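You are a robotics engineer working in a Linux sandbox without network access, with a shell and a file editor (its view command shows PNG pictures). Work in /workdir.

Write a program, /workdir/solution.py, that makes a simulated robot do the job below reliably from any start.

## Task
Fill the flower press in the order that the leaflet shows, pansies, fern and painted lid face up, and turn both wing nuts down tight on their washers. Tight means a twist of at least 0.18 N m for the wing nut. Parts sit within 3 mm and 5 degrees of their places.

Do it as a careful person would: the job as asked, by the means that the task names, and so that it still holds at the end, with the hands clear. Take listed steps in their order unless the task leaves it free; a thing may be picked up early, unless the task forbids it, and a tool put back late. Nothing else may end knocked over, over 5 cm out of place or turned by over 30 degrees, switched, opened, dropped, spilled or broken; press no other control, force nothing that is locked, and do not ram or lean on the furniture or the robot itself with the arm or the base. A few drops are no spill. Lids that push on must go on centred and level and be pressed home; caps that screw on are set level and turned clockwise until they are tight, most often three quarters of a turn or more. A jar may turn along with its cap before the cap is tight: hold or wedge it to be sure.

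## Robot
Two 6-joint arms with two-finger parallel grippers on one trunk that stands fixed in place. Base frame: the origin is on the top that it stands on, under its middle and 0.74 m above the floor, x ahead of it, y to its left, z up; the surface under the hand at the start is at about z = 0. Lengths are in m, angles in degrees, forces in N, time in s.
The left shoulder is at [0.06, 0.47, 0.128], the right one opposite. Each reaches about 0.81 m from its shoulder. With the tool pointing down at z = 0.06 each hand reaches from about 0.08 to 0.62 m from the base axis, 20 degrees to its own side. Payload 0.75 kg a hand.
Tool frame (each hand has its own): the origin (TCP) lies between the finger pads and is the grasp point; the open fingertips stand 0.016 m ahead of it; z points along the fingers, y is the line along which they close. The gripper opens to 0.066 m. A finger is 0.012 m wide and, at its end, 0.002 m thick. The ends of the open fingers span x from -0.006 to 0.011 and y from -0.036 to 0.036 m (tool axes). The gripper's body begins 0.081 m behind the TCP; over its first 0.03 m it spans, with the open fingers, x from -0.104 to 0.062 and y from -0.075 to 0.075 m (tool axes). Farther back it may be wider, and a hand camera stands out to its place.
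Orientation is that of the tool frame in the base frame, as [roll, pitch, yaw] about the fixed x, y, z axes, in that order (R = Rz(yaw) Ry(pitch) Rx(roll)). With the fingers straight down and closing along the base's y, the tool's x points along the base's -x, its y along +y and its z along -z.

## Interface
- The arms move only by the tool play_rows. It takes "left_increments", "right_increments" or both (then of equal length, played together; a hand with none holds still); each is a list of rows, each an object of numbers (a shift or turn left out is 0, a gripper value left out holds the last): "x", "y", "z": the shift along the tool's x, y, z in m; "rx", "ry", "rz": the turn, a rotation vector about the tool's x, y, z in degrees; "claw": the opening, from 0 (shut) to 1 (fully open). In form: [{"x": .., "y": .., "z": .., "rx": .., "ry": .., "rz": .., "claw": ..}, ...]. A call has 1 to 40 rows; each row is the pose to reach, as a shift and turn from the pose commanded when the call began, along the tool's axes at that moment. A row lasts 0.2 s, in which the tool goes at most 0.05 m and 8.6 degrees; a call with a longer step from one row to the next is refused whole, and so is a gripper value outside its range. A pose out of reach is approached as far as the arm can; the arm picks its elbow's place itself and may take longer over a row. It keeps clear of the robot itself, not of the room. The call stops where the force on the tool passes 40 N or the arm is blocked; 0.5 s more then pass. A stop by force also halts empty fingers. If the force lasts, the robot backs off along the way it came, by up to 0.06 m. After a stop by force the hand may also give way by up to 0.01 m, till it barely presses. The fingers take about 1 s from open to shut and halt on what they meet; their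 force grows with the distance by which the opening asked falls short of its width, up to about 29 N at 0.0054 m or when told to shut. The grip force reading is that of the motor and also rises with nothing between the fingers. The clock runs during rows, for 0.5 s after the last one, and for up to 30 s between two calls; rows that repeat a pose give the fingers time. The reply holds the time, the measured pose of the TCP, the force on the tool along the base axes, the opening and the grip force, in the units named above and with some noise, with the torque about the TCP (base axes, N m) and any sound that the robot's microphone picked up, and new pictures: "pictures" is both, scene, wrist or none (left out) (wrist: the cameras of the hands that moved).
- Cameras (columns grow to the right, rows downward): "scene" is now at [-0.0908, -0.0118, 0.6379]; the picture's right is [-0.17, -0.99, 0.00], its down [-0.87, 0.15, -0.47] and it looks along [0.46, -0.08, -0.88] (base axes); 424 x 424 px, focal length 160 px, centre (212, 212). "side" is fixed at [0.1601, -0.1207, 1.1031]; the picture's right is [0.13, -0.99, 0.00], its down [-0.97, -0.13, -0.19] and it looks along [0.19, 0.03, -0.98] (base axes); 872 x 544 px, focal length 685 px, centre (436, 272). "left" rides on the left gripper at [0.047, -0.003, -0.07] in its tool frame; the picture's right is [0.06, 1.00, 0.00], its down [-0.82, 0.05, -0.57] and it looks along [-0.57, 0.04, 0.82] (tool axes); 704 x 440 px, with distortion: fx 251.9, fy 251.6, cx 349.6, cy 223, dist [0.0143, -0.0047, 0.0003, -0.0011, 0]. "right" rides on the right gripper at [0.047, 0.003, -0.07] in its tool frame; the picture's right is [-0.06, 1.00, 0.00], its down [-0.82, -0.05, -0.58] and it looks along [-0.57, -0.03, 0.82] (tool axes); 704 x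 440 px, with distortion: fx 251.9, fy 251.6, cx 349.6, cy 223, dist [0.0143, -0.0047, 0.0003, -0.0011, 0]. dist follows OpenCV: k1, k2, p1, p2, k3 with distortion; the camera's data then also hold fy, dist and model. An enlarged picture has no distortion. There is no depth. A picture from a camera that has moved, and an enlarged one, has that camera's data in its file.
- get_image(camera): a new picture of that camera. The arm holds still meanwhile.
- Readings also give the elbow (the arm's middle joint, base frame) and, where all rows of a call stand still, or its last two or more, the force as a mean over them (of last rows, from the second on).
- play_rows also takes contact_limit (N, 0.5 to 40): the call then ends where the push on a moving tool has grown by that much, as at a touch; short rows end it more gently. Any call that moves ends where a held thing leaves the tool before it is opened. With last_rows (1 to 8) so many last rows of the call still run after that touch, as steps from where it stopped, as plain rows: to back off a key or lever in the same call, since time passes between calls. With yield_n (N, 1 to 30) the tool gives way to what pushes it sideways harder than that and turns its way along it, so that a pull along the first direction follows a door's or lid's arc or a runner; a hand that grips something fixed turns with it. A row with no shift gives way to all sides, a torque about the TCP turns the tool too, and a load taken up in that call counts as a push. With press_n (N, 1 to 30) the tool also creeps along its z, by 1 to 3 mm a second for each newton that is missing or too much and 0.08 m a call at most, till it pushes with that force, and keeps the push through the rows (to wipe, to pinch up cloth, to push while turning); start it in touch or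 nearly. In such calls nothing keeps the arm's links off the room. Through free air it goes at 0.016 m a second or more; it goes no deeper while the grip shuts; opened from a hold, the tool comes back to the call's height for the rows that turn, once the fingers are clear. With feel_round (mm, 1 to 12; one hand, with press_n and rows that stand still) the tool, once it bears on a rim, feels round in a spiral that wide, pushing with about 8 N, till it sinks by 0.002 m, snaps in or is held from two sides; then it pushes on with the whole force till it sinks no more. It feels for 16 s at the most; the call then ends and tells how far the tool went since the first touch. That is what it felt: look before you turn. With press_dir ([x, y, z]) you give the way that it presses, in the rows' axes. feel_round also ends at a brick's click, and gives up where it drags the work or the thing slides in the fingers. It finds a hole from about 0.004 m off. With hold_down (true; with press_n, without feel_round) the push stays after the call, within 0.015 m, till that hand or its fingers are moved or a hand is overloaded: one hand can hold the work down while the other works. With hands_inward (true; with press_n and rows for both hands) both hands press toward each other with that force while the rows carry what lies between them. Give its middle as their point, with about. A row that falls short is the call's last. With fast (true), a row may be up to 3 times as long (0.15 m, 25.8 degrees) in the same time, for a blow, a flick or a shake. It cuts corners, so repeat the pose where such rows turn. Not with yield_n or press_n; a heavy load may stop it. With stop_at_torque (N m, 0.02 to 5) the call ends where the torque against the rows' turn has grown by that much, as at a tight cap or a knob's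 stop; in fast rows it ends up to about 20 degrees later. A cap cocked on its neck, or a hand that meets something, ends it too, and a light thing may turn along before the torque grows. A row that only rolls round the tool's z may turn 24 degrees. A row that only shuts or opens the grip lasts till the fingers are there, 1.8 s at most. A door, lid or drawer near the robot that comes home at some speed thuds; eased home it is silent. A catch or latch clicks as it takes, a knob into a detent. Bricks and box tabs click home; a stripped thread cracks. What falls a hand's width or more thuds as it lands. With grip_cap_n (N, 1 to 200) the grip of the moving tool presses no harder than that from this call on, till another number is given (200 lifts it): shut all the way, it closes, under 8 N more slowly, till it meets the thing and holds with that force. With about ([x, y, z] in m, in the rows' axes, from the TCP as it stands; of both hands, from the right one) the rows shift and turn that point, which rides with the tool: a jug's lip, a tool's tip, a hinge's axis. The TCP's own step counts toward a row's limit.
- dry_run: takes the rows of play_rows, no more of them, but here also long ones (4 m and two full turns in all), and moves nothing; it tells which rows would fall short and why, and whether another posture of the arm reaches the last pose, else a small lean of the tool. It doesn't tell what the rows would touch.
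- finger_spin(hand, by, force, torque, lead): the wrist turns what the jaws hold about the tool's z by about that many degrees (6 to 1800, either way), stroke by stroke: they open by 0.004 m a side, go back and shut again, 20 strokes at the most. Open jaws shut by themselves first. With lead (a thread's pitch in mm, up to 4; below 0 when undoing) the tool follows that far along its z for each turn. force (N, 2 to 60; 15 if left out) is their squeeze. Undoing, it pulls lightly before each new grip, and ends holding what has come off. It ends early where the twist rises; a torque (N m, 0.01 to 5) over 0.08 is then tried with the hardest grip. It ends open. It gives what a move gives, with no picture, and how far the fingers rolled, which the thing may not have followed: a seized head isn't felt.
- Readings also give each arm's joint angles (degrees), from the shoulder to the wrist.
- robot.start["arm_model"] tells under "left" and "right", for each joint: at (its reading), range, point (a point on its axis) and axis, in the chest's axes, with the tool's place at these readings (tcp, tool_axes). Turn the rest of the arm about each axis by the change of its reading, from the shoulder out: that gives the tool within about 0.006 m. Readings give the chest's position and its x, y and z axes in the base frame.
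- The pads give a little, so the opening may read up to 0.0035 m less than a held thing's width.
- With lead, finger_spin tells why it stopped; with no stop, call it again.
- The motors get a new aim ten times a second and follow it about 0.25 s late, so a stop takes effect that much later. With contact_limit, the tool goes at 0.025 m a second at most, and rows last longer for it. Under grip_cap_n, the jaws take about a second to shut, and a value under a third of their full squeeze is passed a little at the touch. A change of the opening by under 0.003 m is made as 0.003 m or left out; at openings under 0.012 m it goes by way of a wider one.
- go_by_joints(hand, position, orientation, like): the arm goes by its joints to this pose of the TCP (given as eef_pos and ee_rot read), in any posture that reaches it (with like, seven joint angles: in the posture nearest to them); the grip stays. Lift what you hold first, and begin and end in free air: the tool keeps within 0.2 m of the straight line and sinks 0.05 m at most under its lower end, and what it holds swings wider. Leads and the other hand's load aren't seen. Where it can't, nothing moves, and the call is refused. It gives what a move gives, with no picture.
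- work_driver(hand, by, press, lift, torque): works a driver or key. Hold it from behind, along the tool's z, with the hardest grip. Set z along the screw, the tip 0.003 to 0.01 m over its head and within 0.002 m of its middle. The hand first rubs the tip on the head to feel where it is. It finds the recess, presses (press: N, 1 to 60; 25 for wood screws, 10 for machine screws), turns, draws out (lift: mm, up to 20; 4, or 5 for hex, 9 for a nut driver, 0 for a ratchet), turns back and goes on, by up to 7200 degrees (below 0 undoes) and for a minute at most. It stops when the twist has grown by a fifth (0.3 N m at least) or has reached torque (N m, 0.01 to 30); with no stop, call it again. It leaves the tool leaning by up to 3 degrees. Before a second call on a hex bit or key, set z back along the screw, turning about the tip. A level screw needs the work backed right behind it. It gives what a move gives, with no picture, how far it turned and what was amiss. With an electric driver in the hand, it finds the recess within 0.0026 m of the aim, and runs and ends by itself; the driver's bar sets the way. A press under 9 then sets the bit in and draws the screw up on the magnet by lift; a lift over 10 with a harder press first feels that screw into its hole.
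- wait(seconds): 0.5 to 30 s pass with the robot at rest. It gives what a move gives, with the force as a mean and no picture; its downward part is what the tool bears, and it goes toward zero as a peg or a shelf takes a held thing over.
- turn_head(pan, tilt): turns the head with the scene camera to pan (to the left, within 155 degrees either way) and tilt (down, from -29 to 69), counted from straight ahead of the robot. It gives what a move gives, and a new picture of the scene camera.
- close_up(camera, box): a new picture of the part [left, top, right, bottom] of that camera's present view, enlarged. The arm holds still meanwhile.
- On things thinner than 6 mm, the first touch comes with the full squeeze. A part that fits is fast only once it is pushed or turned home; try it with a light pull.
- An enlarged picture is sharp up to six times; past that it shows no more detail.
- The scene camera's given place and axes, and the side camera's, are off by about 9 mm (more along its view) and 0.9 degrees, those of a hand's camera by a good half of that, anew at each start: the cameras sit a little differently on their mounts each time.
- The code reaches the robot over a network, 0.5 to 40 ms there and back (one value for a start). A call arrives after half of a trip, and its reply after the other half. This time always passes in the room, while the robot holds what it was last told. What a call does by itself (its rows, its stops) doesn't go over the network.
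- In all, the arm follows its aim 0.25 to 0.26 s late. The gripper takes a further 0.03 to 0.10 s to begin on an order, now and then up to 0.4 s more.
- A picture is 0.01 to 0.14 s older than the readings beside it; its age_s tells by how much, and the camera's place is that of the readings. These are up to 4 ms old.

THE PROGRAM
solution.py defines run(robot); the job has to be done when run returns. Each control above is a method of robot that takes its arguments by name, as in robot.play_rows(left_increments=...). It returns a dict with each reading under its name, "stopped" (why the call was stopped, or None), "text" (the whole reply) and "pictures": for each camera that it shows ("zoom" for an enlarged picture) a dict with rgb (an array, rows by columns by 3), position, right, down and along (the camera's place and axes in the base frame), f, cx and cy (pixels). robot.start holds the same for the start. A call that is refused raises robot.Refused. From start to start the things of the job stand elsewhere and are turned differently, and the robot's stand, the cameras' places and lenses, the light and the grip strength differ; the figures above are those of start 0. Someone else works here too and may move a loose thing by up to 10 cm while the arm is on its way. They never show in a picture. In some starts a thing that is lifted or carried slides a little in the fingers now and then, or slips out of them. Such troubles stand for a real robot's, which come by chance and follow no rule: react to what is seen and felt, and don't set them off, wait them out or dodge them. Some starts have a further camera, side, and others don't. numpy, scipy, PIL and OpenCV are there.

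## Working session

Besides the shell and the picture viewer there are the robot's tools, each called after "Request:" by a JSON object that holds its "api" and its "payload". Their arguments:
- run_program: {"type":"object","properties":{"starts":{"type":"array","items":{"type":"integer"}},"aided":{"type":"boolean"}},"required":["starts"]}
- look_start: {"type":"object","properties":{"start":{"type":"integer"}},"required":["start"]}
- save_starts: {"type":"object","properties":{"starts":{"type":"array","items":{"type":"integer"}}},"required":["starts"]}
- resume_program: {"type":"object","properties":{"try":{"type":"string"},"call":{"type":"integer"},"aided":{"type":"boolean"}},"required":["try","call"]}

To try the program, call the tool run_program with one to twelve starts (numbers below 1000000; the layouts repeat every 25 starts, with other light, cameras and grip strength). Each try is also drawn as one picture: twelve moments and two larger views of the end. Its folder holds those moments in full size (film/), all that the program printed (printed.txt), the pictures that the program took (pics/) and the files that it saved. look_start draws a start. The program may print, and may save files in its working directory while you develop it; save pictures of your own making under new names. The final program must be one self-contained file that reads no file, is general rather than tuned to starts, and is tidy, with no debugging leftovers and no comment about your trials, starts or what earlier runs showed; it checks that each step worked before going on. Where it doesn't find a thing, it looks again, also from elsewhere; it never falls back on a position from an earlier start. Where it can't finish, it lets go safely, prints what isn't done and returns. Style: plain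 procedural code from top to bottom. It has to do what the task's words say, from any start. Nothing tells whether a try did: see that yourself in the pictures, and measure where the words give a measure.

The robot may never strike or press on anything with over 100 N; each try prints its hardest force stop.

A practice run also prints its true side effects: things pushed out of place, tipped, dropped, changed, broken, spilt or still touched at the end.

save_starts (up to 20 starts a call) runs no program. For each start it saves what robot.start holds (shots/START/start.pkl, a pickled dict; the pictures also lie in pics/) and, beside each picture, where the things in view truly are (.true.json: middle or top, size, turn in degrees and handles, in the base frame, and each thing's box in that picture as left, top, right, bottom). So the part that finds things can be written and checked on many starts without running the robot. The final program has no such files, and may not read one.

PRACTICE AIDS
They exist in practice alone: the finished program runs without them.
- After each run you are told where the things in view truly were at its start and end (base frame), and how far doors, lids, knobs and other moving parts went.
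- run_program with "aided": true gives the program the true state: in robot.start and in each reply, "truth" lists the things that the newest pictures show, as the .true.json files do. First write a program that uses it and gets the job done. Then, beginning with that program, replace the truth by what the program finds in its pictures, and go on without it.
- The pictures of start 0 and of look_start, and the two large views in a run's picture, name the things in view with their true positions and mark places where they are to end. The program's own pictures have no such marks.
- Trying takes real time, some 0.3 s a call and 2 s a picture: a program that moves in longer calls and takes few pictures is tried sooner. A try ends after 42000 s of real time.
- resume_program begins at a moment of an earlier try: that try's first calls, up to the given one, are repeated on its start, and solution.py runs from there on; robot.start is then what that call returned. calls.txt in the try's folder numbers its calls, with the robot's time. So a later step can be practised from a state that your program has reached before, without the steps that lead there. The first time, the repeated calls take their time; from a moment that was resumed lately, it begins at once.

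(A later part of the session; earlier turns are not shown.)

```bash
cd /workdir && cat src/p2_vision.py
```

```text
# ---------------------------------------------------------------- the parts

def block(x, y, z):
    return np.array([[a, b, c] for a in x for b in y for c in z], float)


def disc(radius, z, x=0.0, count=24):
    angles = np.arange(count) * 2 * np.pi / count
    return np.array([[x + radius * np.cos(a), radius * np.sin(a), c] for a in angles for c in z])


def plate(thickness, *colours):
    rims = [disc(0.004, [thickness], x) for x in (-STUD, STUD)]
    return dict(solids=[block(np.linspace(-0.095, 0.095, 11), (-0.027, 0.027), (0, thickness))], rims=rims, width=0.054,
                height=thickness, colours=colours, cell=0.002, rests=[(0, rot_z(a * RAD)) for a in range(0, 180, 4)])


# Each part has its origin in the middle of its underside. A rest is a height and turn at which it is looked for.
RISER = 0.021
STUD, STUD_TOP = 0.08, 0.074
HUB = 0.0069
WING = np.array([[6.8, 3.2], [14, 6.2], [17.6, 15.1], [14.8, 19.8], [10.3, 18.8], [5.3, 10.2]]) / 1000
NUT_RESTS = ([(0, rot_z(a * RAD)) for a in range(0, 180, 15)]
             + [(z, rot_z(a * RAD) @ rot_y(pitch * RAD) @ rot_z(roll * RAD)) for a in range(0, 360, 15)
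                for z, pitch, roll in ((HUB, 90, -16), (HUB, 90, 0), (HUB, 90, 16), (0.0102, 115, 0))])
PARTS = {
    "base": dict(plate(0.0165, "wood"), rims=[]),
    "card": plate(0.004, "wood"),
    "felt": plate(0.004, "red"),
    "pansies": plate(0.004, "pale", "purple"),
    "fern": plate(0.004, "pale", "leaf"),
    "lid": plate(0.012, "teal", "petal"),
    "washer": dict(solids=[disc(0.012, [0.003])], rims=[disc(0.0038, [0.003])], width=0.024, height=0.003, colours=("steel",),
                   cell=0.001, rests=[(0, np.eye(3))]),
    "nut": dict(solids=[disc(HUB, (0, 0.0096))] + [np.array([[x, s * r, z] for r, z in WING for x in (-0.0015, 0.0015)]) for s in (-1, 1)],
                rims=[], width=2 * WING[2, 0], height=WING[:, 1].max(), colours=("brass",), cell=0.001, rests=NUT_RESTS),
    "studs": dict(solids=[np.r_[disc(0.0029, np.linspace(0.054, STUD_TOP - 0.0015, 3), x), disc(0.0019, [STUD_TOP], x)] for x in (-STUD, STUD)],
                  rims=[disc(0.0022, [STUD_TOP], x) for x in (-STUD, STUD)], colours=("steel",), open_below=0.056),
}
PRINTS = dict(pansies="purple", fern="leaf", lid="petal")

# The layers in the leaflet's order, and the press as one body at each stage of its filling.
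LEAFLET = ["card", "pansies", "felt", "card", "fern", "felt", "card", "lid"]
STAGES = ["base"] + [f"press filled to layer {n + 1}" for n in range(len(LEAFLET))]
for below, stage, layer in zip(STAGES, STAGES[1:], LEAFLET):
    PARTS[stage] = dict(plate(PARTS[below]["height"] + PARTS[layer]["height"], *{*PARTS[below]["colours"], *PARTS[layer]["colours"]}), rims=[])
FILLED = STAGES[-1]


def is_plate(kind):
    return kind not in ("washer", "nut")


def placed_solids(kind, p, R):
    return [p + solid @ R.T for solid in PARTS[kind]["solids"]]


def finger_solids(gap):
    return [np.r_[block((-0.002, 0.0082), side * (gap / 2 + np.array([0, 0.002])), [TIP]),
                  block((-0.026, 0.032), side * (gap / 2 + np.array([0, 0.009])), [-0.045]),
                  block((-0.02, 0.02), [side * (gap / 2 + 0.024)], (-0.045, -0.065))] for side in (-1, 1)]


# ---------------------------------------------------------------- finding and measuring parts

def ramp(value, low, high):
    return np.clip((value - low) / (high - low), 0, 1)


def study(view, camera):
    """Add to a view how well each pixel fits each colour, judged against the board as this camera shows it."""
    mat = shrink(mat_pixels(view["rgb"]), 2)
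    blue, green, light = tones(view["rgb"], 0.7)
    if mat.mean() > 0.08 or "mat" not in camera:
        camera["mat"] = [np.median(t[mat]) for t in (blue, green, light)]
    blue, green, light = (t - m for t, m in zip((blue, green, light), camera["mat"]))
    warm, cool, lit = ramp(blue, -0.5, -0.68), ramp(blue, -0.3, -0.1), ramp(light, -1.2, -0.8)
    grey = ramp(blue, -0.12, -0.26) * ramp(blue, -0.72, -0.58) * ramp(abs(green), 0.16, 0.09)
    view["colours"] = dict(
        mat=ramp(np.hypot(blue, 2 * green), 0.34, 0.18), wood=warm * ramp(abs(green - 0.05), 0.18, 0.11) * lit,
        brass=ramp(blue, -0.35, -0.55) * ramp(green, 0.03, 0.11) * ramp(green, 0.36, 0.28), red=warm * ramp(green, -0.1, -0.2),
        teal=cool * ramp(green, 0.12, 0.24), purple=cool * ramp(green, -0.08, -0.18), leaf=ramp(blue, -0.28, -0.42) * ramp(green, 0.16, 0.26),
        pale=ramp(blue, -0.12, -0.24) * ramp(blue, -0.78, -0.66) * ramp(light, 0.28, 0.44),
        petal=ramp(green, 0.14, 0.06) * ramp(light, 0.2, 0.4), steel=grey * ramp(light, -0.8, -0.5))
    view["light"] = light
    beyond = abs(on_level(view, np.indices(mat.shape)[::-1].transpose(1, 2, 0), MAT)[..., :2]) > BOARD - 0.003
    view["table"] = beyond.any(-1) & (view["colours"]["wood"] > 0.3)
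    view["smooth"] = cv2.GaussianBlur(view["rgb"].astype(np.float32), (0, 0), 0.6)
    view["seen"] = shrink(np.ones(mat.shape, bool), 3)
    return view


def hull(view, solid):
    """The corners of a convex solid that make its outline in a view, in order, and their pixels."""
    solid = solid[(solid - view["p"]) @ view["R"][:, 2] > 0.008]
    pixels = project(view, solid)
    order = cv2.convexHull(pixels.astype(np.float32), returnPoints=False)[:, 0] if len(solid) > 2 else []
    return solid[order], pixels[order]


def silhouette(view, solids):
    mask = np.zeros(view["rgb"].shape[:2], np.uint8)
    for solid in solids:
        pixels = hull(view, solid)[1]
        if len(pixels):
            cv2.fillConvexPoly(mask, np.round(pixels * 8).astype(np.int32), 1, shift=3)
    return mask > 0


def without(view, solids):
    return dict(view, seen=view["seen"] & ~grow(silhouette(view, solids), 3))


def sample(image, pixels):
    pixels = pixels.astype(np.float32)
    return cv2.remap(image.astype(np.float32, copy=False), pixels[..., 0], pixels[..., 1], cv2.INTER_LINEAR)


def likeness(view, kind):
    return np.max([view["colours"][colour] for colour in PARTS[kind]["colours"]], axis=0)


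def level_grid(centre, half, cell, z):
    x, y = (c + cell * np.arange(-round(h / cell), round(h / cell) + 1) for c, h in zip(centre, half))
    return np.stack(np.broadcast_arrays(x[None], y[:, None], z), -1)


def search(view, kind, centre, half, least):
    """Rough poses, with their scores, at which a part lying at centre's height and within half of it matches the view."""
    part = PARTS[kind]
    cell, level = part["cell"], centre[2] + (0.008 if kind == "nut" else part["height"])
    pad = int(max(norm(solid).max() for solid in part["solids"]) * 1.15 / cell) + 5
    grid = level_grid(centre[:2], np.array([half, half]) + pad * cell, cell, level)
    pixels = project(view, grid)
    seen = sample(view["seen"] & ~(view["table"] & ("wood" in part["colours"])), pixels)
    match = seen * (2 * sample(likeness(view, kind), pixels) - 1)
    if (match > 0).sum() < 60:
        return []
    ray = np.r_[centre[:2], level] - view["p"]
    found = []
    for lift, R in part["rests"]:
        z, inside = centre[2] + lift, np.zeros((2 * pad + 1,) * 2, np.uint8)
        for k, solid in enumerate(part["solids"] + part["rims"]):
            solid = solid @ R.T + z * UP
            flat = (solid[:, :2] - np.outer(solid[:, 2] - level, ray[:2] / ray[2])) / cell + pad
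            cv2.fillConvexPoly(inside, cv2.convexHull(np.round(flat * 8).astype(np.int32)), int(k < len(part["solids"])), shift=3)
        ring = grow(inside, 3) & (inside == 0)
        pattern = (inside / inside.sum() - ring / ring.sum()).astype(np.float32)
        score = cv2.matchTemplate(match, pattern, cv2.TM_CCORR) / np.maximum(cv2.matchTemplate(seen, abs(pattern), cv2.TM_CCORR), 1.3)
        peaks = (score > least) & (score == cv2.dilate(score, np.ones((9, 9), np.uint8)))
        found += [(score[i, j], np.r_[grid[i + pad, j + pad, :2], z], R) for i, j in np.argwhere(peaks)]
    return sorted(found, key=lambda f: -f[0])


def outline(view, kind, p, R):
    """Points along the part's visible outline, and the way out of the part in the picture."""
    part = PARTS[kind]
    loops = [hull(view, solid) for solid in placed_solids(kind, p, R)]
    count = len(loops)
    loops += [hull(view, p + rim @ R.T) for rim in part["rims"]]
    points, ways = [np.zeros((0, 3))], [np.zeros((0, 2))]
    for k, (corners, pixels) in enumerate(loops):
        if len(corners) < 3:
            continue
        sides = np.roll(pixels, -1, 0) - pixels
        ends = np.r_[0, np.cumsum(np.minimum(norm(sides), 900))]
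        marks = np.arange(0.5, ends[-1], 4 if count == 1 and k == 0 and ends[-1] > 400 else 1.2)
        i = np.searchsorted(ends, marks) - 1
        some = corners[i] + (np.roll(corners, -1, 0) - corners)[i] * ((marks - ends[i]) / np.diff(ends)[i])[:, None]
        way = sides[i][:, ::-1] * [1, -1] / norm(sides[i])[:, None] * (1 if k < count else -1)
        keep = (some - p) @ R[:, 2] > part.get("open_below", -1)
        for _, other in loops[:k] + loops[k + 1:count] if k < count else ():
            if len(other) > 2:
                outward = (np.roll(other, -1, 0) - other)[:, ::-1] * [1, -1]
                keep &= (((project(view, some) + 1.5 * way)[:, None] - other) * outward).sum(-1).max(1) > 0
        points.append(some[keep])
        ways.append(way[keep])
    points, ways = np.concatenate(points), np.concatenate(ways)
    shown = sample(view["seen"], project(view, points)[None])[0] > 0.9 if len(points) else []
    return points[shown], ways[shown]


def edges(view, like, pixels, ways, span):
    """How far along each way the part's edge lies, and how clear that edge is."""
    steps = np.arange(-span - 3, span + 3.1, 0.5)
    lines = pixels[:, None] + steps[:, None] * ways[:, None]
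    colour, like, seen = sample(view["smooth"], lines), sample(like, lines), sample(view["seen"], lines)
    slope = norm(np.gradient(colour, 0.5, axis=1)) / (colour.mean(-1).mean(1, keepdims=True) + 20)
    slope = ndimage.gaussian_filter1d(slope, 1, axis=1)
    like = ndimage.uniform_filter1d(like, 4, axis=1)
    before, after, middle = like[:, 2:-10], like[:, 10:-2], slope[:, 6:-6]
    crest = (middle >= slope[:, 5:-7]) & (middle > slope[:, 7:-5]) & (seen[:, 6:-6] > 0.9)
    clear = crest * np.sqrt(middle) * ramp(middle, 0.015, 0.04) * (0.1 + before) * (0.3 + np.maximum(before - after, 0))
    rows, best = np.arange(len(lines)), (clear * np.exp(-0.7 * (steps[6:-6] / span) ** 2)).argmax(1)
    a, b, c = (slope[rows, best + 6 + k] for k in (-1, 0, 1))
    offset = steps[best + 6] + 0.5 * np.clip((c - a) / (2 * np.maximum(2 * b - a - c, 1e-9)), -0.5, 0.5)
    return offset, np.minimum(clear[rows, best] / 0.2, 1)


def freedom(x=0.0, z=0.0, tilt=0.0, yaw=0.0):
    """The ways in which a pose may be off, as columns: shift, and turn about the part's origin."""
    return np.diag([x, x, z, tilt * RAD, tilt * RAD, yaw * RAD])


def fit_outline(view, kind, p, R, free, slack):
    """Fit a pose that is within about slack of the part to its edges. Gives the pose and the share of edge found."""
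    like, amounts, start = likeness(view, kind), np.zeros(free.shape[1]), (p, R)
    widest = float(np.clip(slack * view["focal"][0] / norm(p - view["p"]), 3, 24))
    share = 0.0
    for span in np.round(np.r_[np.geomspace(widest, 3, 5), 2.5, 2.5] * 2) / 2:
        points, ways = outline(view, kind, p, R)
        if len(points) < 20:
            return p, R, 0.0
        own, pixels = (points - p) @ R, project(view, points)
        offset, clear = edges(view, like, pixels, ways, span)
        for scale in span * np.array([0.8, 0.5, 0.3]):
            d = (p + own @ R.T - view["p"]) @ view["R"]
            pull = np.c_[ways, -(ways * d[:, :2]).sum(1) / d[:, 2]] @ view["R"].T * view["focal"][0] / d[:, 2:]
            J = np.c_[pull, np.cross(own @ R.T, pull)] @ free
            miss = offset - ((project(view, p + own @ R.T) - pixels) * ways).sum(1)
            weight = clear / (1 + (miss / scale) ** 2) ** 2 / (6 * scale ** 2)
            amounts += np.linalg.solve(J.T * weight @ J + np.eye(len(amounts)), J.T @ (miss * weight) - amounts)
            change = free @ amounts
            p, R = start[0] + change[:3], turn(change[3:]) @ start[1]
        share = np.mean((abs(miss) < 1.3) * ramp(clear, 0.1, 0.4))
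    return p, R, share


def overlap(view, kind, p, R):
    """How well the part's colour fills its outline and ends there: 1 at best."""
    inside = silhouette(view, placed_solids(kind, p, R))
    ring = grow(inside, int(np.clip(0.003 * view["focal"][0] / norm(p - view["p"]), 2, 8))) & ~inside & view["seen"]
    ring &= ~(view["table"] & ("wood" in PARTS[kind]["colours"]))
    inside &= view["seen"]
    if min(inside.sum(), ring.sum()) < 30:
        return 0.0
    like = likeness(view, kind)
    return like[inside].mean() - like[ring].mean()


def mean_in(view, image, solids):
    inside = silhouette(view, solids) & view["seen"]
    return image[inside].mean() if inside.sum() > 3 else np.nan


def shows_hole(view, kind, p, R, x):
    """Whether the part's colour gives way at one of its holes; None where that is out of sight."""
    z = [PARTS[kind]["height"]]
    hole, face = (project(view, p + disc(radius, z, x) @ R.T)[None] for radius in (0.0015, 0.008))
    if sample(view["seen"], hole).min() < 0.9:
        return None
    change = [np.median(sample(image, face)) - np.percentile(sample(image, hole), 25) for image in (view["light"], likeness(view, kind))]
    return bool(max(change) > 0.25)


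def shows_studs(view, kind, p, R):
    heights = (PARTS[kind]["height"] + 0.002, max(MAT + STUD_TOP - p[2] - 0.006, 0.018))
    shafts = [mean_in(view, view["colours"]["steel"], [p + disc(0.002, heights, x) @ R.T]) for x in (-STUD, STUD)]
    return any(share > 0.4 for share in shafts) and not any(share < 0.2 for share in shafts)


def is_genuine(view, kind, p, R):
    """Tell a part from other things of its colour and size: by its print, its studs or its holes."""
    part = PARTS[kind]
    if not is_plate(kind):
        return kind == "nut" or shows_hole(view, kind, p, R, 0) is not False
    middle = [p + block((-0.05, 0.05), (-0.015, 0.015), [part["height"]]) @ R.T]
    if kind in PRINTS and not mean_in(view, view["colours"][PRINTS[kind]], middle) > 0.12:
        return False
    if kind in ("card", "felt") and mean_in(view, view["colours"]["pale"], middle) > 0.3:
        return False
    if kind in STAGES:
        return kind == FILLED or shows_studs(view, kind, p, R)
    return any(shows_hole(view, kind, p, R, x) for x in (-STUD, STUD))


def around(p, by):
    return [p + by * np.array(way) for way in ([0, 0, 0], [1, 0, 0], [-1, 0, 0], [0, 1, 0], [0, -1, 0])]


def measure(view, kind, centre, half):
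    """The parts of a kind that a view shows within half of centre, each with its fitted pose and a score."""
    found, tried = [], []
    for _, p, R in search(view, kind, centre, half, 0.3):
        middle = p + R[:, 2] * PARTS[kind]["height"] / 2
        if sum(norm(middle - other) < PARTS[kind]["width"] / 2 for other in tried) >= (4 if kind == "nut" else 1):
            continue
        tried.append(middle)
        free = freedom(0.006, 0.006, 3, 6)
        if kind in STAGES:
            _, p, R = (search(view, kind, p, 0.02, 0.3) + [(0, p, R)])[0]
        if kind == "nut":
            free = np.c_[freedom(0.003, 0.0003, 1.5, 10), np.r_[0, 0, 0, 15 * RAD * R[:, 2]]]
        guesses = [p, p - 0.008 * R[:, 0], p + 0.008 * R[:, 0]] if is_plate(kind) else around(p, 0.0015)
        p, R, share = max((fit_outline(view, kind, guess, R, free, 3 * PARTS[kind]["cell"]) for guess in guesses), key=lambda fit: fit[2])
        score = (overlap(view, kind, p, R) + share) / 2
        if score > 0.4 and is_genuine(view, kind, p, R):
            found.append(dict(kind=kind, p=p, R=R, score=score))
    return distinct(found)


def middle_of(thing):
    return thing["p"] + thing["R"][:, 2] * PARTS[thing["kind"]]["height"] / 2


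def spine(thing):
    """Points along the middle of a part; all of it lies within about half its width of them."""
    reach = 0.07 * is_plate(thing["kind"])
    return middle_of(thing) + np.outer(np.linspace(-reach, reach, 15), thing["R"][:, 0])


def apart(a, b):
    return norm(spine(a)[:, None, :2] - spine(b)[:, :2]).min()


def distinct(things):
    kept = []
    for thing in sorted(things, key=lambda t: -t["score"]):
        if all(apart(thing, other) > PARTS[thing["kind"]]["width"] / 2 for other in kept):
            kept.append(thing)
    return kept


def scan(views, kind, level):
    """All parts of a kind that lie on the board at about that height, in the head's pictures of its two halves."""
    tiles = [(0, 0.22, 0.25)] if is_plate(kind) else [(x, y, 0.08) for x in (-0.15, 0, 0.15) for y in (0.075, 0.225, 0.375)]
    found = [thing for view, side in zip(views, (1, -1)) for x, y, half in tiles
             for thing in measure(view, kind, np.array([x, side * y, level]), half)]
    return distinct([thing for thing in found if (abs(middle_of(thing)[:2]) < BOARD + 0.03 * (thing["score"] > 0.7)).all()])
```

```bash
cd /workdir && cat dev/debug.py && cat dev/off.py && cat dev/pv.py && cat dev/brief.py && cat dev/build.py
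```

```text
# ======== development wrapper (not part of the final program)
import pickle as _pk, copy as _cp, base64 as _b64, zlib as _zl, traceback as _tb, sys as _sys, time as _time
np.set_printoptions(precision=1, suppress=True, linewidth=200)
_LOG = []; _W = {}; _MARK = {}; _TXT = []; _MAXSET = 12
class _Rob:
    def __init__(s, r):
        s._r = r; s.start = r.start; s.Refused = r.Refused; s.truth = r.start.get('truth'); s.last = r.start
        s._keep('start', {}, r.start)
    def _keep(s, name, kw, rep):
        q = dict(rep); q['pictures'] = {c: {k: v for k, v in p.items() if k != 'rgb'} for c, p in rep.get('pictures', {}).items()}
        f = _sys._getframe(); st = []
        while f and len(st) < 12:
            st.append(f.f_code.co_name); f = f.f_back
        ws = _W.get('w')
        snap = _cp.deepcopy({k: v for k, v in ws.items() if k not in ('robot', 'head', 'maps', 'views')}) if ws and q['pictures'] else None
        if snap and 'head' in ws: snap['head'] = {k: ws['head'][k] for k in 'pR'}
        _LOG.append((name, kw, q, st[2:], snap))
    def __getattr__(s, name):
        def call(**kw):
            rep = getattr(s._r, name)(**kw); s._keep(name, kw, rep)
            if rep.get('truth') and rep.get('pictures'): s.truth = rep['truth']
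            if 'time_s' in rep: s.last = rep
            if rep.get('stopped'): say('STOPPED', _LOG[-1][3][:5], rep['stopped'][:90])
            if rep.get('sound'): say('SOUND', rep['sound'])
            return rep
        return call
def mark(w, name):
    take_readings(w, w['robot'].wait(seconds=0.5))
    n = len(_LOG) - 1 + _BASE
    _MARK[n] = _pk.dumps({k: (dict(v, rgb=v['rgb'] * 0) if k == 'head' else v) for k, v in w.items() if k not in ('robot', 'views', 'maps')})
    say('MARK next:', name, 't=%.0f cpu=%.0f' % (w['robot'].last['time_s'], _time.process_time()))
def say(*a): _TXT.append('[%d] ' % (len(_LOG) - 1 + _BASE) + ' '.join(map(str, a)))
def run(robot):
    r = _Rob(robot)
    try:
        if _STATE:
            w = _pk.loads(_zl.decompress(_b64.b64decode(_STATE))); w['robot'] = r; w['setbacks'] = 0
        else:
            w = make_world(r)
        _W['w'] = w
        if r.truth: true_board(w)
        main(w, bool(_STATE))
    except Exception:
        print(_tb.format_exc()[-900:]); say(_tb.format_exc())
    finally:
        print('calls', len(_LOG), 'cpu %.0f' % _time.process_time(), 'setbacks', _W['w'].get('setbacks', 0))
        open('dbg.txt', 'w').write('\n'.join(_TXT) + '\n')
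        open('log.pkl.z', 'wb').write(_zl.compress(_pk.dumps((_LOG, _MARK))))
def main(w, resumed): do_job(w)
_print = print
def print(*a):
    if not str(a[0]).startswith(('Setback', 'Not done')): _print(*a)
    elif str(a[0]).startswith('Not done') and not _W.get('nd'): _W['nd'] = 1; _print(*a)
def true_board(w):
    if 'tb' not in w:
        T = w['robot'].start['truth']
        ys = {'felt': (0.408, -0.156), 'corr': (0.324, 0.156, -0.408), 'fern': (0.24,), 'pans': (-0.24,), 'pain': (-0.324,)}
        b = [t for t in T if 'project board' in t['name']][0]
        A, B = [], []
        for t in T:
            if t['name'][:4] in ys and 'centre' in t:
                y = min(ys[t['name'][:4]], key=lambda y: abs(y - t['centre'][1] + b['centre'][1]))
                A.append(y); B.append(t['centre'][:2])
        c = np.polyfit(A, np.array(B), 1)
        R = rot_z(np.arctan2(-c[0, 0], c[0, 1]))
        w['tb'] = (np.r_[c[1], 0] - 0.02 * R[:, 0], R)
    return w['tb']
def tru(w, name, fresh=None):
    if not w['robot'].truth: return []
    name = 'press base' if name in STAGES else dict(pansies='pansy', nut='wing nut', lid='press lid', card='corr').get(name, name)
    if fresh: w['robot'].get_image(camera=fresh)
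    o, R = true_board(w)
    return [(R.T @ (np.array(t['centre']) - o), wrap(t['yaw'] * RAD - heading(R[:, 0])), t['tilt']) for t in w['robot'].truth if name in t['name'] and 'centre' in t and 'yaw' in t]
def trs(w, name, fresh=None, near=None):
    T = tru(w, name, fresh)
    if near is not None: T = sorted(T, key=lambda t: norm(t[0] - near))[:1]
    return '| ' + ' '.join('%s y%.0f t%s' % (p * 1000, y / RAD, t) for p, y, t in T)
def hs(w, a):
    p, R = hand_pose(w, a); r = w['robot'].last; n = a['name']
    return '%s p%s yaw%.1f z%s gap%.1f gf%.1f F%s T%s' % (n[0], p * 1000, heading(-R[:, 0]) / RAD, R[:2, 2] / RAD, r[n + '_finger_gap'] * 1000, r[n + '_grip_force'], np.array(r[n + '_wrist_force']), r[n + '_ft_torque'])
def nutstate(w, a, label):
    r = w['robot']; r.truth = r.last.get('truth') or r.truth
    say(label, hs(w, a), 'q5 %.0f' % (a['q'][5] / RAD), trs(w, 'nut', near=hand_pose(w, a)[0]), trs(w, 'base'))
"""offline helpers"""
import sys,glob,pickle,zlib,json,os,time,copy
sys.path.insert(0,'/workdir/dev')
exec(''.join(open(f).read() for f in sorted(glob.glob('/workdir/src/p*.py'))))
from mont import mont
np.set_printoptions(precision=1,suppress=True,linewidth=200)
def load(run):
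    L,M=pickle.loads(zlib.decompress(open(f'/workdir/runs/{run}/log.pkl.z','rb').read()))
    files={}
    for f in sorted(glob.glob(f'/workdir/runs/{run}/pics/*.png'),key=lambda f:int(os.path.basename(f).split('_')[0])): files.setdefault(os.path.basename(f)[:-4].split('_')[1],[]).append(f)
    for e in reversed(L):
        for c,p in e[2]['pictures'].items(): p['file']=files[c].pop() if files.get(c) else None
    return L
def raw(e):
    c,p=list(e[2]['pictures'].items())[0]
    return c,make_view(dict(p,rgb=cv2.imread(p['file'])[...,::-1]))
def hview(L,i,refine=True):
    c,v=raw(L[i]); w=copy.deepcopy(L[i][4]); arm=[a for a in w['arms'] if a['name']==c][0]
    v['p'],v['R']=camera_pose(w,arm,arm['q'],arm['errors'])
    placed=refine and (place_by_grid(v,False) or place_by_grid(v,True))
    if placed: learn_from_view(w,arm,arm['q'],placed); v['p'],v['R']=camera_pose(w,arm,arm['q'],arm['errors'])
    p,R=hand_pose(w,arm); v=without(study(v,arm),[p+f@R.T for f in finger_solids(arm['gap'])])
    return w,arm,v
def board_frame(s):
    T={(t['name'],tuple(t['centre'])):t for f in glob.glob(f'/workdir/shots/{s%25}/pics/*.true.json') for t in json.load(open(f))['things'] if 'centre' in t}.values()
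    Ls=np.array(sorted([t['centre'][:2] for t in T if t['name'][:4] in('corr','felt','fern','pans','pain')],key=lambda c:c[1]))
    R=rot_z(-np.arctan(np.polyfit(Ls[:,1],Ls[:,0],1)[0]))
    return np.r_[Ls.mean(0),0]-R[:,0]*0.02,R,list(T)
def rect(v,c,half,res,R=np.eye(3)):
    a,b=np.meshgrid(np.arange(-half,half,res),np.arange(half,-half,-res))
    q=project(v,c+a[...,None]*R[:,0]+b[...,None]*R[:,1]).astype(np.float32)
    return cv2.remap(v['rgb'],q[...,0],q[...,1],cv2.INTER_CUBIC)[...,::-1].copy()

def zview(L,i):
    c,v=raw(L[i]); return study(dict(v,**L[i][4]['head']),{})
def draw(v,things,im=None,k=1):
    im=cv2.resize(v['rgb'][...,::-1],None,fx=k,fy=k,interpolation=cv2.INTER_CUBIC) if im is None else im
    for t in things:
        pts,_=outline(v,t['kind'],t['p'],t['R'])
        for u in (project(v,pts)+.5)*k-.5: cv2.circle(im,tuple(np.round(u).astype(int).tolist()),int(k>2),(0,255,0) if t['kind']!='base' else (0,0,255),-1)
    return im
def truths(L,i,w):
    o,R=w['tb']; return [(t['name'],R.T@(np.array(t['centre'])-o),wrap(t['yaw']*RAD-heading(R[:,0])),t['tilt']) for t in L[i][2].get('truth',[]) if 'centre' in t and 'yaw' in t]
"""pv.py run base cols width i1 i2 ... : pictures by call number"""
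exec(open('dev/off.py').read())
L=load(sys.argv[1]); base=int(sys.argv[2]); ims=[]
for i in sys.argv[5:]:
    k=int(i)-base
    while not L[k][2]['pictures']: k-=1
    im=raw(L[k])[1]['rgb'][...,::-1].copy(); cv2.putText(im,str(k+base),(4,18),0,0.6,(0,255,255),2); ims.append(im)
mont(ims,'pics/a1.png',int(sys.argv[3]),int(sys.argv[4]))
import sys,re
run=sys.argv[1]; a=int(sys.argv[2]) if len(sys.argv)>2 else 0; b=int(sys.argv[3]) if len(sys.argv)>3 else 99999
for l in open(f'/workdir/runs/{run}/dbg.txt'):
    m=re.match(r'\[(\d+)\] (\w+)',l)
    if not m: print(l.rstrip()[:200]); continue
    if not a<=int(m.group(1))<=b or m.group(2) in('first','settled','press'): continue
    l=re.sub(r' T\[.*?\]','',l); l=re.sub(r'array\((.*?)\)',r'\1',l); l=re.sub(r'\[ +','[',l); l=re.sub(r' +\]',']',l); l=re.sub(r"'play', 'drive', 'step_joints', ",'',l)
    print(re.sub(r' +',' ',l).rstrip()[:165])
"""build.py main.py [run_folder call]  -> development solution.py"""
import sys,glob,pickle,zlib,base64
src=''.join(open(f).read() for f in sorted(glob.glob('/workdir/src/p*.py')))
src=src.replace('#D ','')
state,base='',0
if len(sys.argv)>2:
    base=int(sys.argv[3]); M=pickle.loads(zlib.decompress(open(f'/workdir/runs/{sys.argv[2]}/log.pkl.z','rb').read()))[1]
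    state=base64.b64encode(zlib.compress(M[base])).decode()
open('/workdir/solution.py','w').write(src+open('/workdir/dev/debug.py').read()+''.join(open('/workdir/dev/'+f).read() for f in sys.argv[1].split('+'))+f'\n_BASE={base}\n_STATE={state!r}\n')
```

```bash
cd /workdir && python3 dev/brief.py 035_start16 770 825; grep -E "^\[(58[0-9]|59[0-4]|66[0-9]|67[0-3])\]" runs/035_start15/dbg.txt | cut -c1-260; sed -n '580,596p;660,675p' runs/035_start15/calls.txt | cut -c1-250
```

```text
[773] twisted [0.0, -0.01, 0.06, 0.25, 0.21, 0.3, 0.26, 0.29, 0.34, 0.42] l p[-146.2 235.8 96.6] yaw-77.4 z[-0.2 0.2] gap12.3 gf26.3 F[1.5 -4.4 2.7] q5 7 | [-146.2 2
[781] MARK next: put on the right wing nut t=1414 cpu=129
[785] located nut [('0.76', [-130. , -64.7])]
[789] closer nut 0.77 [-129.1 -63.4 22.9] tilt 0 roll 0 | [-129.4 -63.4 23.] y80 t0
[794] closer nut 0.82 [-129.3 -63.2 22.9] tilt 0 roll 0 | [-129.4 -63.4 23.] y80 t0
[798] gripped r p[-129.5 -62.5 34.7] yaw-9.7 z[0.3 -0.3] gap33.6 gf15.4 F[-0.1 1. 0.7] miss [-0.2 0.7 0.7] merit 0
[802] hold 0.92 moved 3.5 [-0. -2.2 20.1] z [0.1 6.5] at [-144.3 -10.5 112.9] tilt [-6.5 -0.2] | [-145.8 -10.9 123.] y-179 t7
[802] body 0.97 [-146.9 153.1 13.] 90.3 | [-146.7 156.2 50.] y-90 t0
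[802] studs 0.70 [-146.3 157.3 13.] 90.3
[805] hold 0.95 moved 0.4 [0.1 -2.2 19.7] z [0.1 6.5] at [-147.2 77.3 112.5] tilt [-6.4 -0.2] | [-148.1 77.2 122.] y-180 t7
[806] over r p[-148.5 77.8 112.] yaw90.3 z[0.4 0.6] gap33.4 gf15.2 F[-1.3 -3.8 -3.7] [-146.1 77.9 92.3] -88.9
[808] SETBACK the nut is no longer between the fingers
[820] seated nut 0.27 0.04 [-0.4 0.2 5.7] [-0. 0.] | [-138.5 96.9 76.] y-166 t118
[820] SETBACK the nut is not seen in its place on the press
[581] settled 3 [-0.6  0.4] [ 0.3 -0.1  0.2]
[583] gripped l p[-130.1  312.7   34.7] yaw20.7 z[0.2 0.3] gap35.0 gf13.0 F[ 3.2 -2.3 -0.5] T[0.13, 0.07, 0.03] miss [0.  1.1 0.7] merit 0
[587] first 0.91
[587] hold 0.91 moved 1.7 [ 0.2 -0.3 23.1] z [-0.3  0. ] at [-143.3  258.1  100.5] tilt [-0.2 -0.5] | [-142.8  258.4  111. ] y-0 t5
[587] body 0.88 [-143.2   89.9   13. ] 89.9 | [-144.2   91.5   50. ] y90 t0
[587] studs 0.82 [-143.7   92.1   13. ] 89.9
[590] first 0.88
[590] hold 0.88 moved 0.1 [ 0.2 -0.3 23.2] z [-0.3  0. ] at [-145.   171.8  100.5] tilt [ 0.3 -0.5] | [-145.   171.5  112. ] y-0 t5
[592] settled 2 [ 0.1 -0.5] [-0.1 -0.   0.2]
[592] over l p[-143.1  171.2  117.8] yaw-89.9 z[ 0.5 -1.1] gap34.7 gf12.9 F[ 2.6 -6.2  0.2] T[0.02, 0.04, 0.02] [-143.1  170.9   94.6] -87.7
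[593] SETBACK the nut is no longer between the fingers
[660] gripped l p[ -3.6 105.2  34.2] yaw90.8 z[-0.2 -0.4] gap34.0 gf11.5 F[-5.5  6.9 -0.8] T[-0.15, -0.19, 0.04] miss [ 1.4 -2.2  0.2] merit 0
[665] first 0.95
[665] hold 0.95 moved 4.0 [-2.1  0.1 17.2] z [ 0.4 -0. ] at [-143.1  257.6  112.6] tilt [-0.6  1.3] | [-142.8  257.4  123. ] y180 t1
[665] body 0.94 [-142.8   92.1   13. ] 90.0 | [-144.2   91.5   50. ] y90 t0
[665] studs 0.75 [-143.1   95.5   13. ] 90.0
[668] first 0.94
[668] hold 0.94 moved 0.5 [-2.2  0.2 17.6] z [ 0.4 -0. ] at [-145.   176.6  102.9] tilt [0.1 0.4] | [-145.   176.5  114. ] y-179 t1
[671] settled 3 [ 0.5 -0.3] [ 0.1 -0.1  0.1]
[671] over l p[-142.6  177.2  110.1] yaw-89.9 z[ 0.5 -0.7] gap32.6 gf13.0 F[-2.1  3.  -2.3] T[-0.19, -0.21, -0.02] [-142.3  174.7   92.5] -89.7
[672] SETBACK the nut is no longer between the fingers
580 1033.8 s play_rows
581 1035.8 s play_rows
582 1037.9 s play_rows
583 1039.2 s play_rows
584 1041.4 s play_rows
585 1047.1 s play_rows
586 1048.1 s wait
587 1048.2 s get_image
588 1051.5 s play_rows
589 1052.6 s wait
590 1052.6 s get_image
591 1054.7 s play_rows
592 1056.6 s play_rows
593 1058.8 s play_rows
594 1059.9 s play_rows
595 1060.6 s go_by_joints
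596 1061.7 s play_rows
660 1196.5 s play_rows
661 1198.7 s play_rows
662 1204.4 s play_rows
663 1207.5 s play_rows
664 1208.6 s wait
665 1208.6 s get_image
666 1211.7 s play_rows
667 1212.7 s wait
668 1212.7 s get_image
669 1214.8 s play_rows
670 1216.7 s play_rows
671 1218.7 s play_rows
672 1220.8 s play_rows
673 1221.9 s play_rows
674 1222.7 s go_by_joints
675 1223.8 s play_rows
```

```bash
cd /workdir && cat dev/t31.py && python3 dev/t31.py 035_start15 587 665 && cp pics/a1.png pics/a2.png && python3 dev/t31.py 035_start16 802 && ls -la pics/a1.png pics/a2.png
```

```text
exec(open('dev/off.py').read())
run=sys.argv[1]; L=load(run); ims=[]
for i in map(int,sys.argv[2:]):
    w,arm,v=hview(L,i); press=w['press']
    if arm['held']: measure_hold(w,arm,v); 
    v0=v
    if arm['held']: v=without(v,placed_solids(arm['held']['kind'],*held_pose(w,arm)))
    fits=[fit_outline(v,press['kind'],g,press['R'],freedom(x=0.004,yaw=3),0.004) for g in around(press['p'],0.005)]
    pb,Rb,share=max(fits,key=lambda f:f[2])
    measure_press(w,arm,v0); p2,R2=w['press']['p'],w['press']['R']
    print(i,share,pb*1000,p2*1000,[(n,p*1000,y/RAD,t) for n,p,y,t in truths(L,i,w) if 'base' in n])
    k=6
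    im=draw(v,[dict(kind='studs',p=p2,R=R2),dict(kind='studs',p=pb,R=Rb)][:1],k=k)
    for u in (project(v,outline(v,'studs',pb,Rb)[0])+.5)*k-.5: cv2.circle(im,tuple(np.round(u).astype(int).tolist()),1,(0,0,255),-1)
    ims.append(cv2.resize(im,None,fx=1/k,fy=1/k,interpolation=cv2.INTER_AREA))
    for x in (-STUD,STUD):
        u=((project(v,p2+R2@[x,0,0.062])+.5)*k).astype(int)
        c=cv2.copyMakeBorder(im,300,300,300,300,0)[u[1]+100:u[1]+500,u[0]+100:u[0]+500]
        ims.append(c if c.shape[:2]==(400,400) else np.zeros((400,400,3),np.uint8))
mont(ims,'pics/a1.png',3,520)
587 0.87991685 [-143.2   89.9   13. ] [-143.7   92.1   13. ] [('flower press base', array([-144.2,   91.5,   50. ]), np.float64(89.84240198192305), 0)]
665 0.9403125 [-142.8   92.1   13. ] [-143.1   95.5   13. ] [('flower press base', array([-144.2,   91.5,   50. ]), np.float64(89.84240198192305), 0)]
802 0.9711721 [-146.9  153.1   13. ] [-146.3  157.3   13. ] [('flower press base', array([-146.7,  156.2,   50. ]), np.float64(-89.75735203270571), 0)]
-rw-r--r-- 1 agent agent  671688 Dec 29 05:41 pics/a1.png
-rw-r--r-- 1 agent agent 1225929 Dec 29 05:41 pics/a2.png
```

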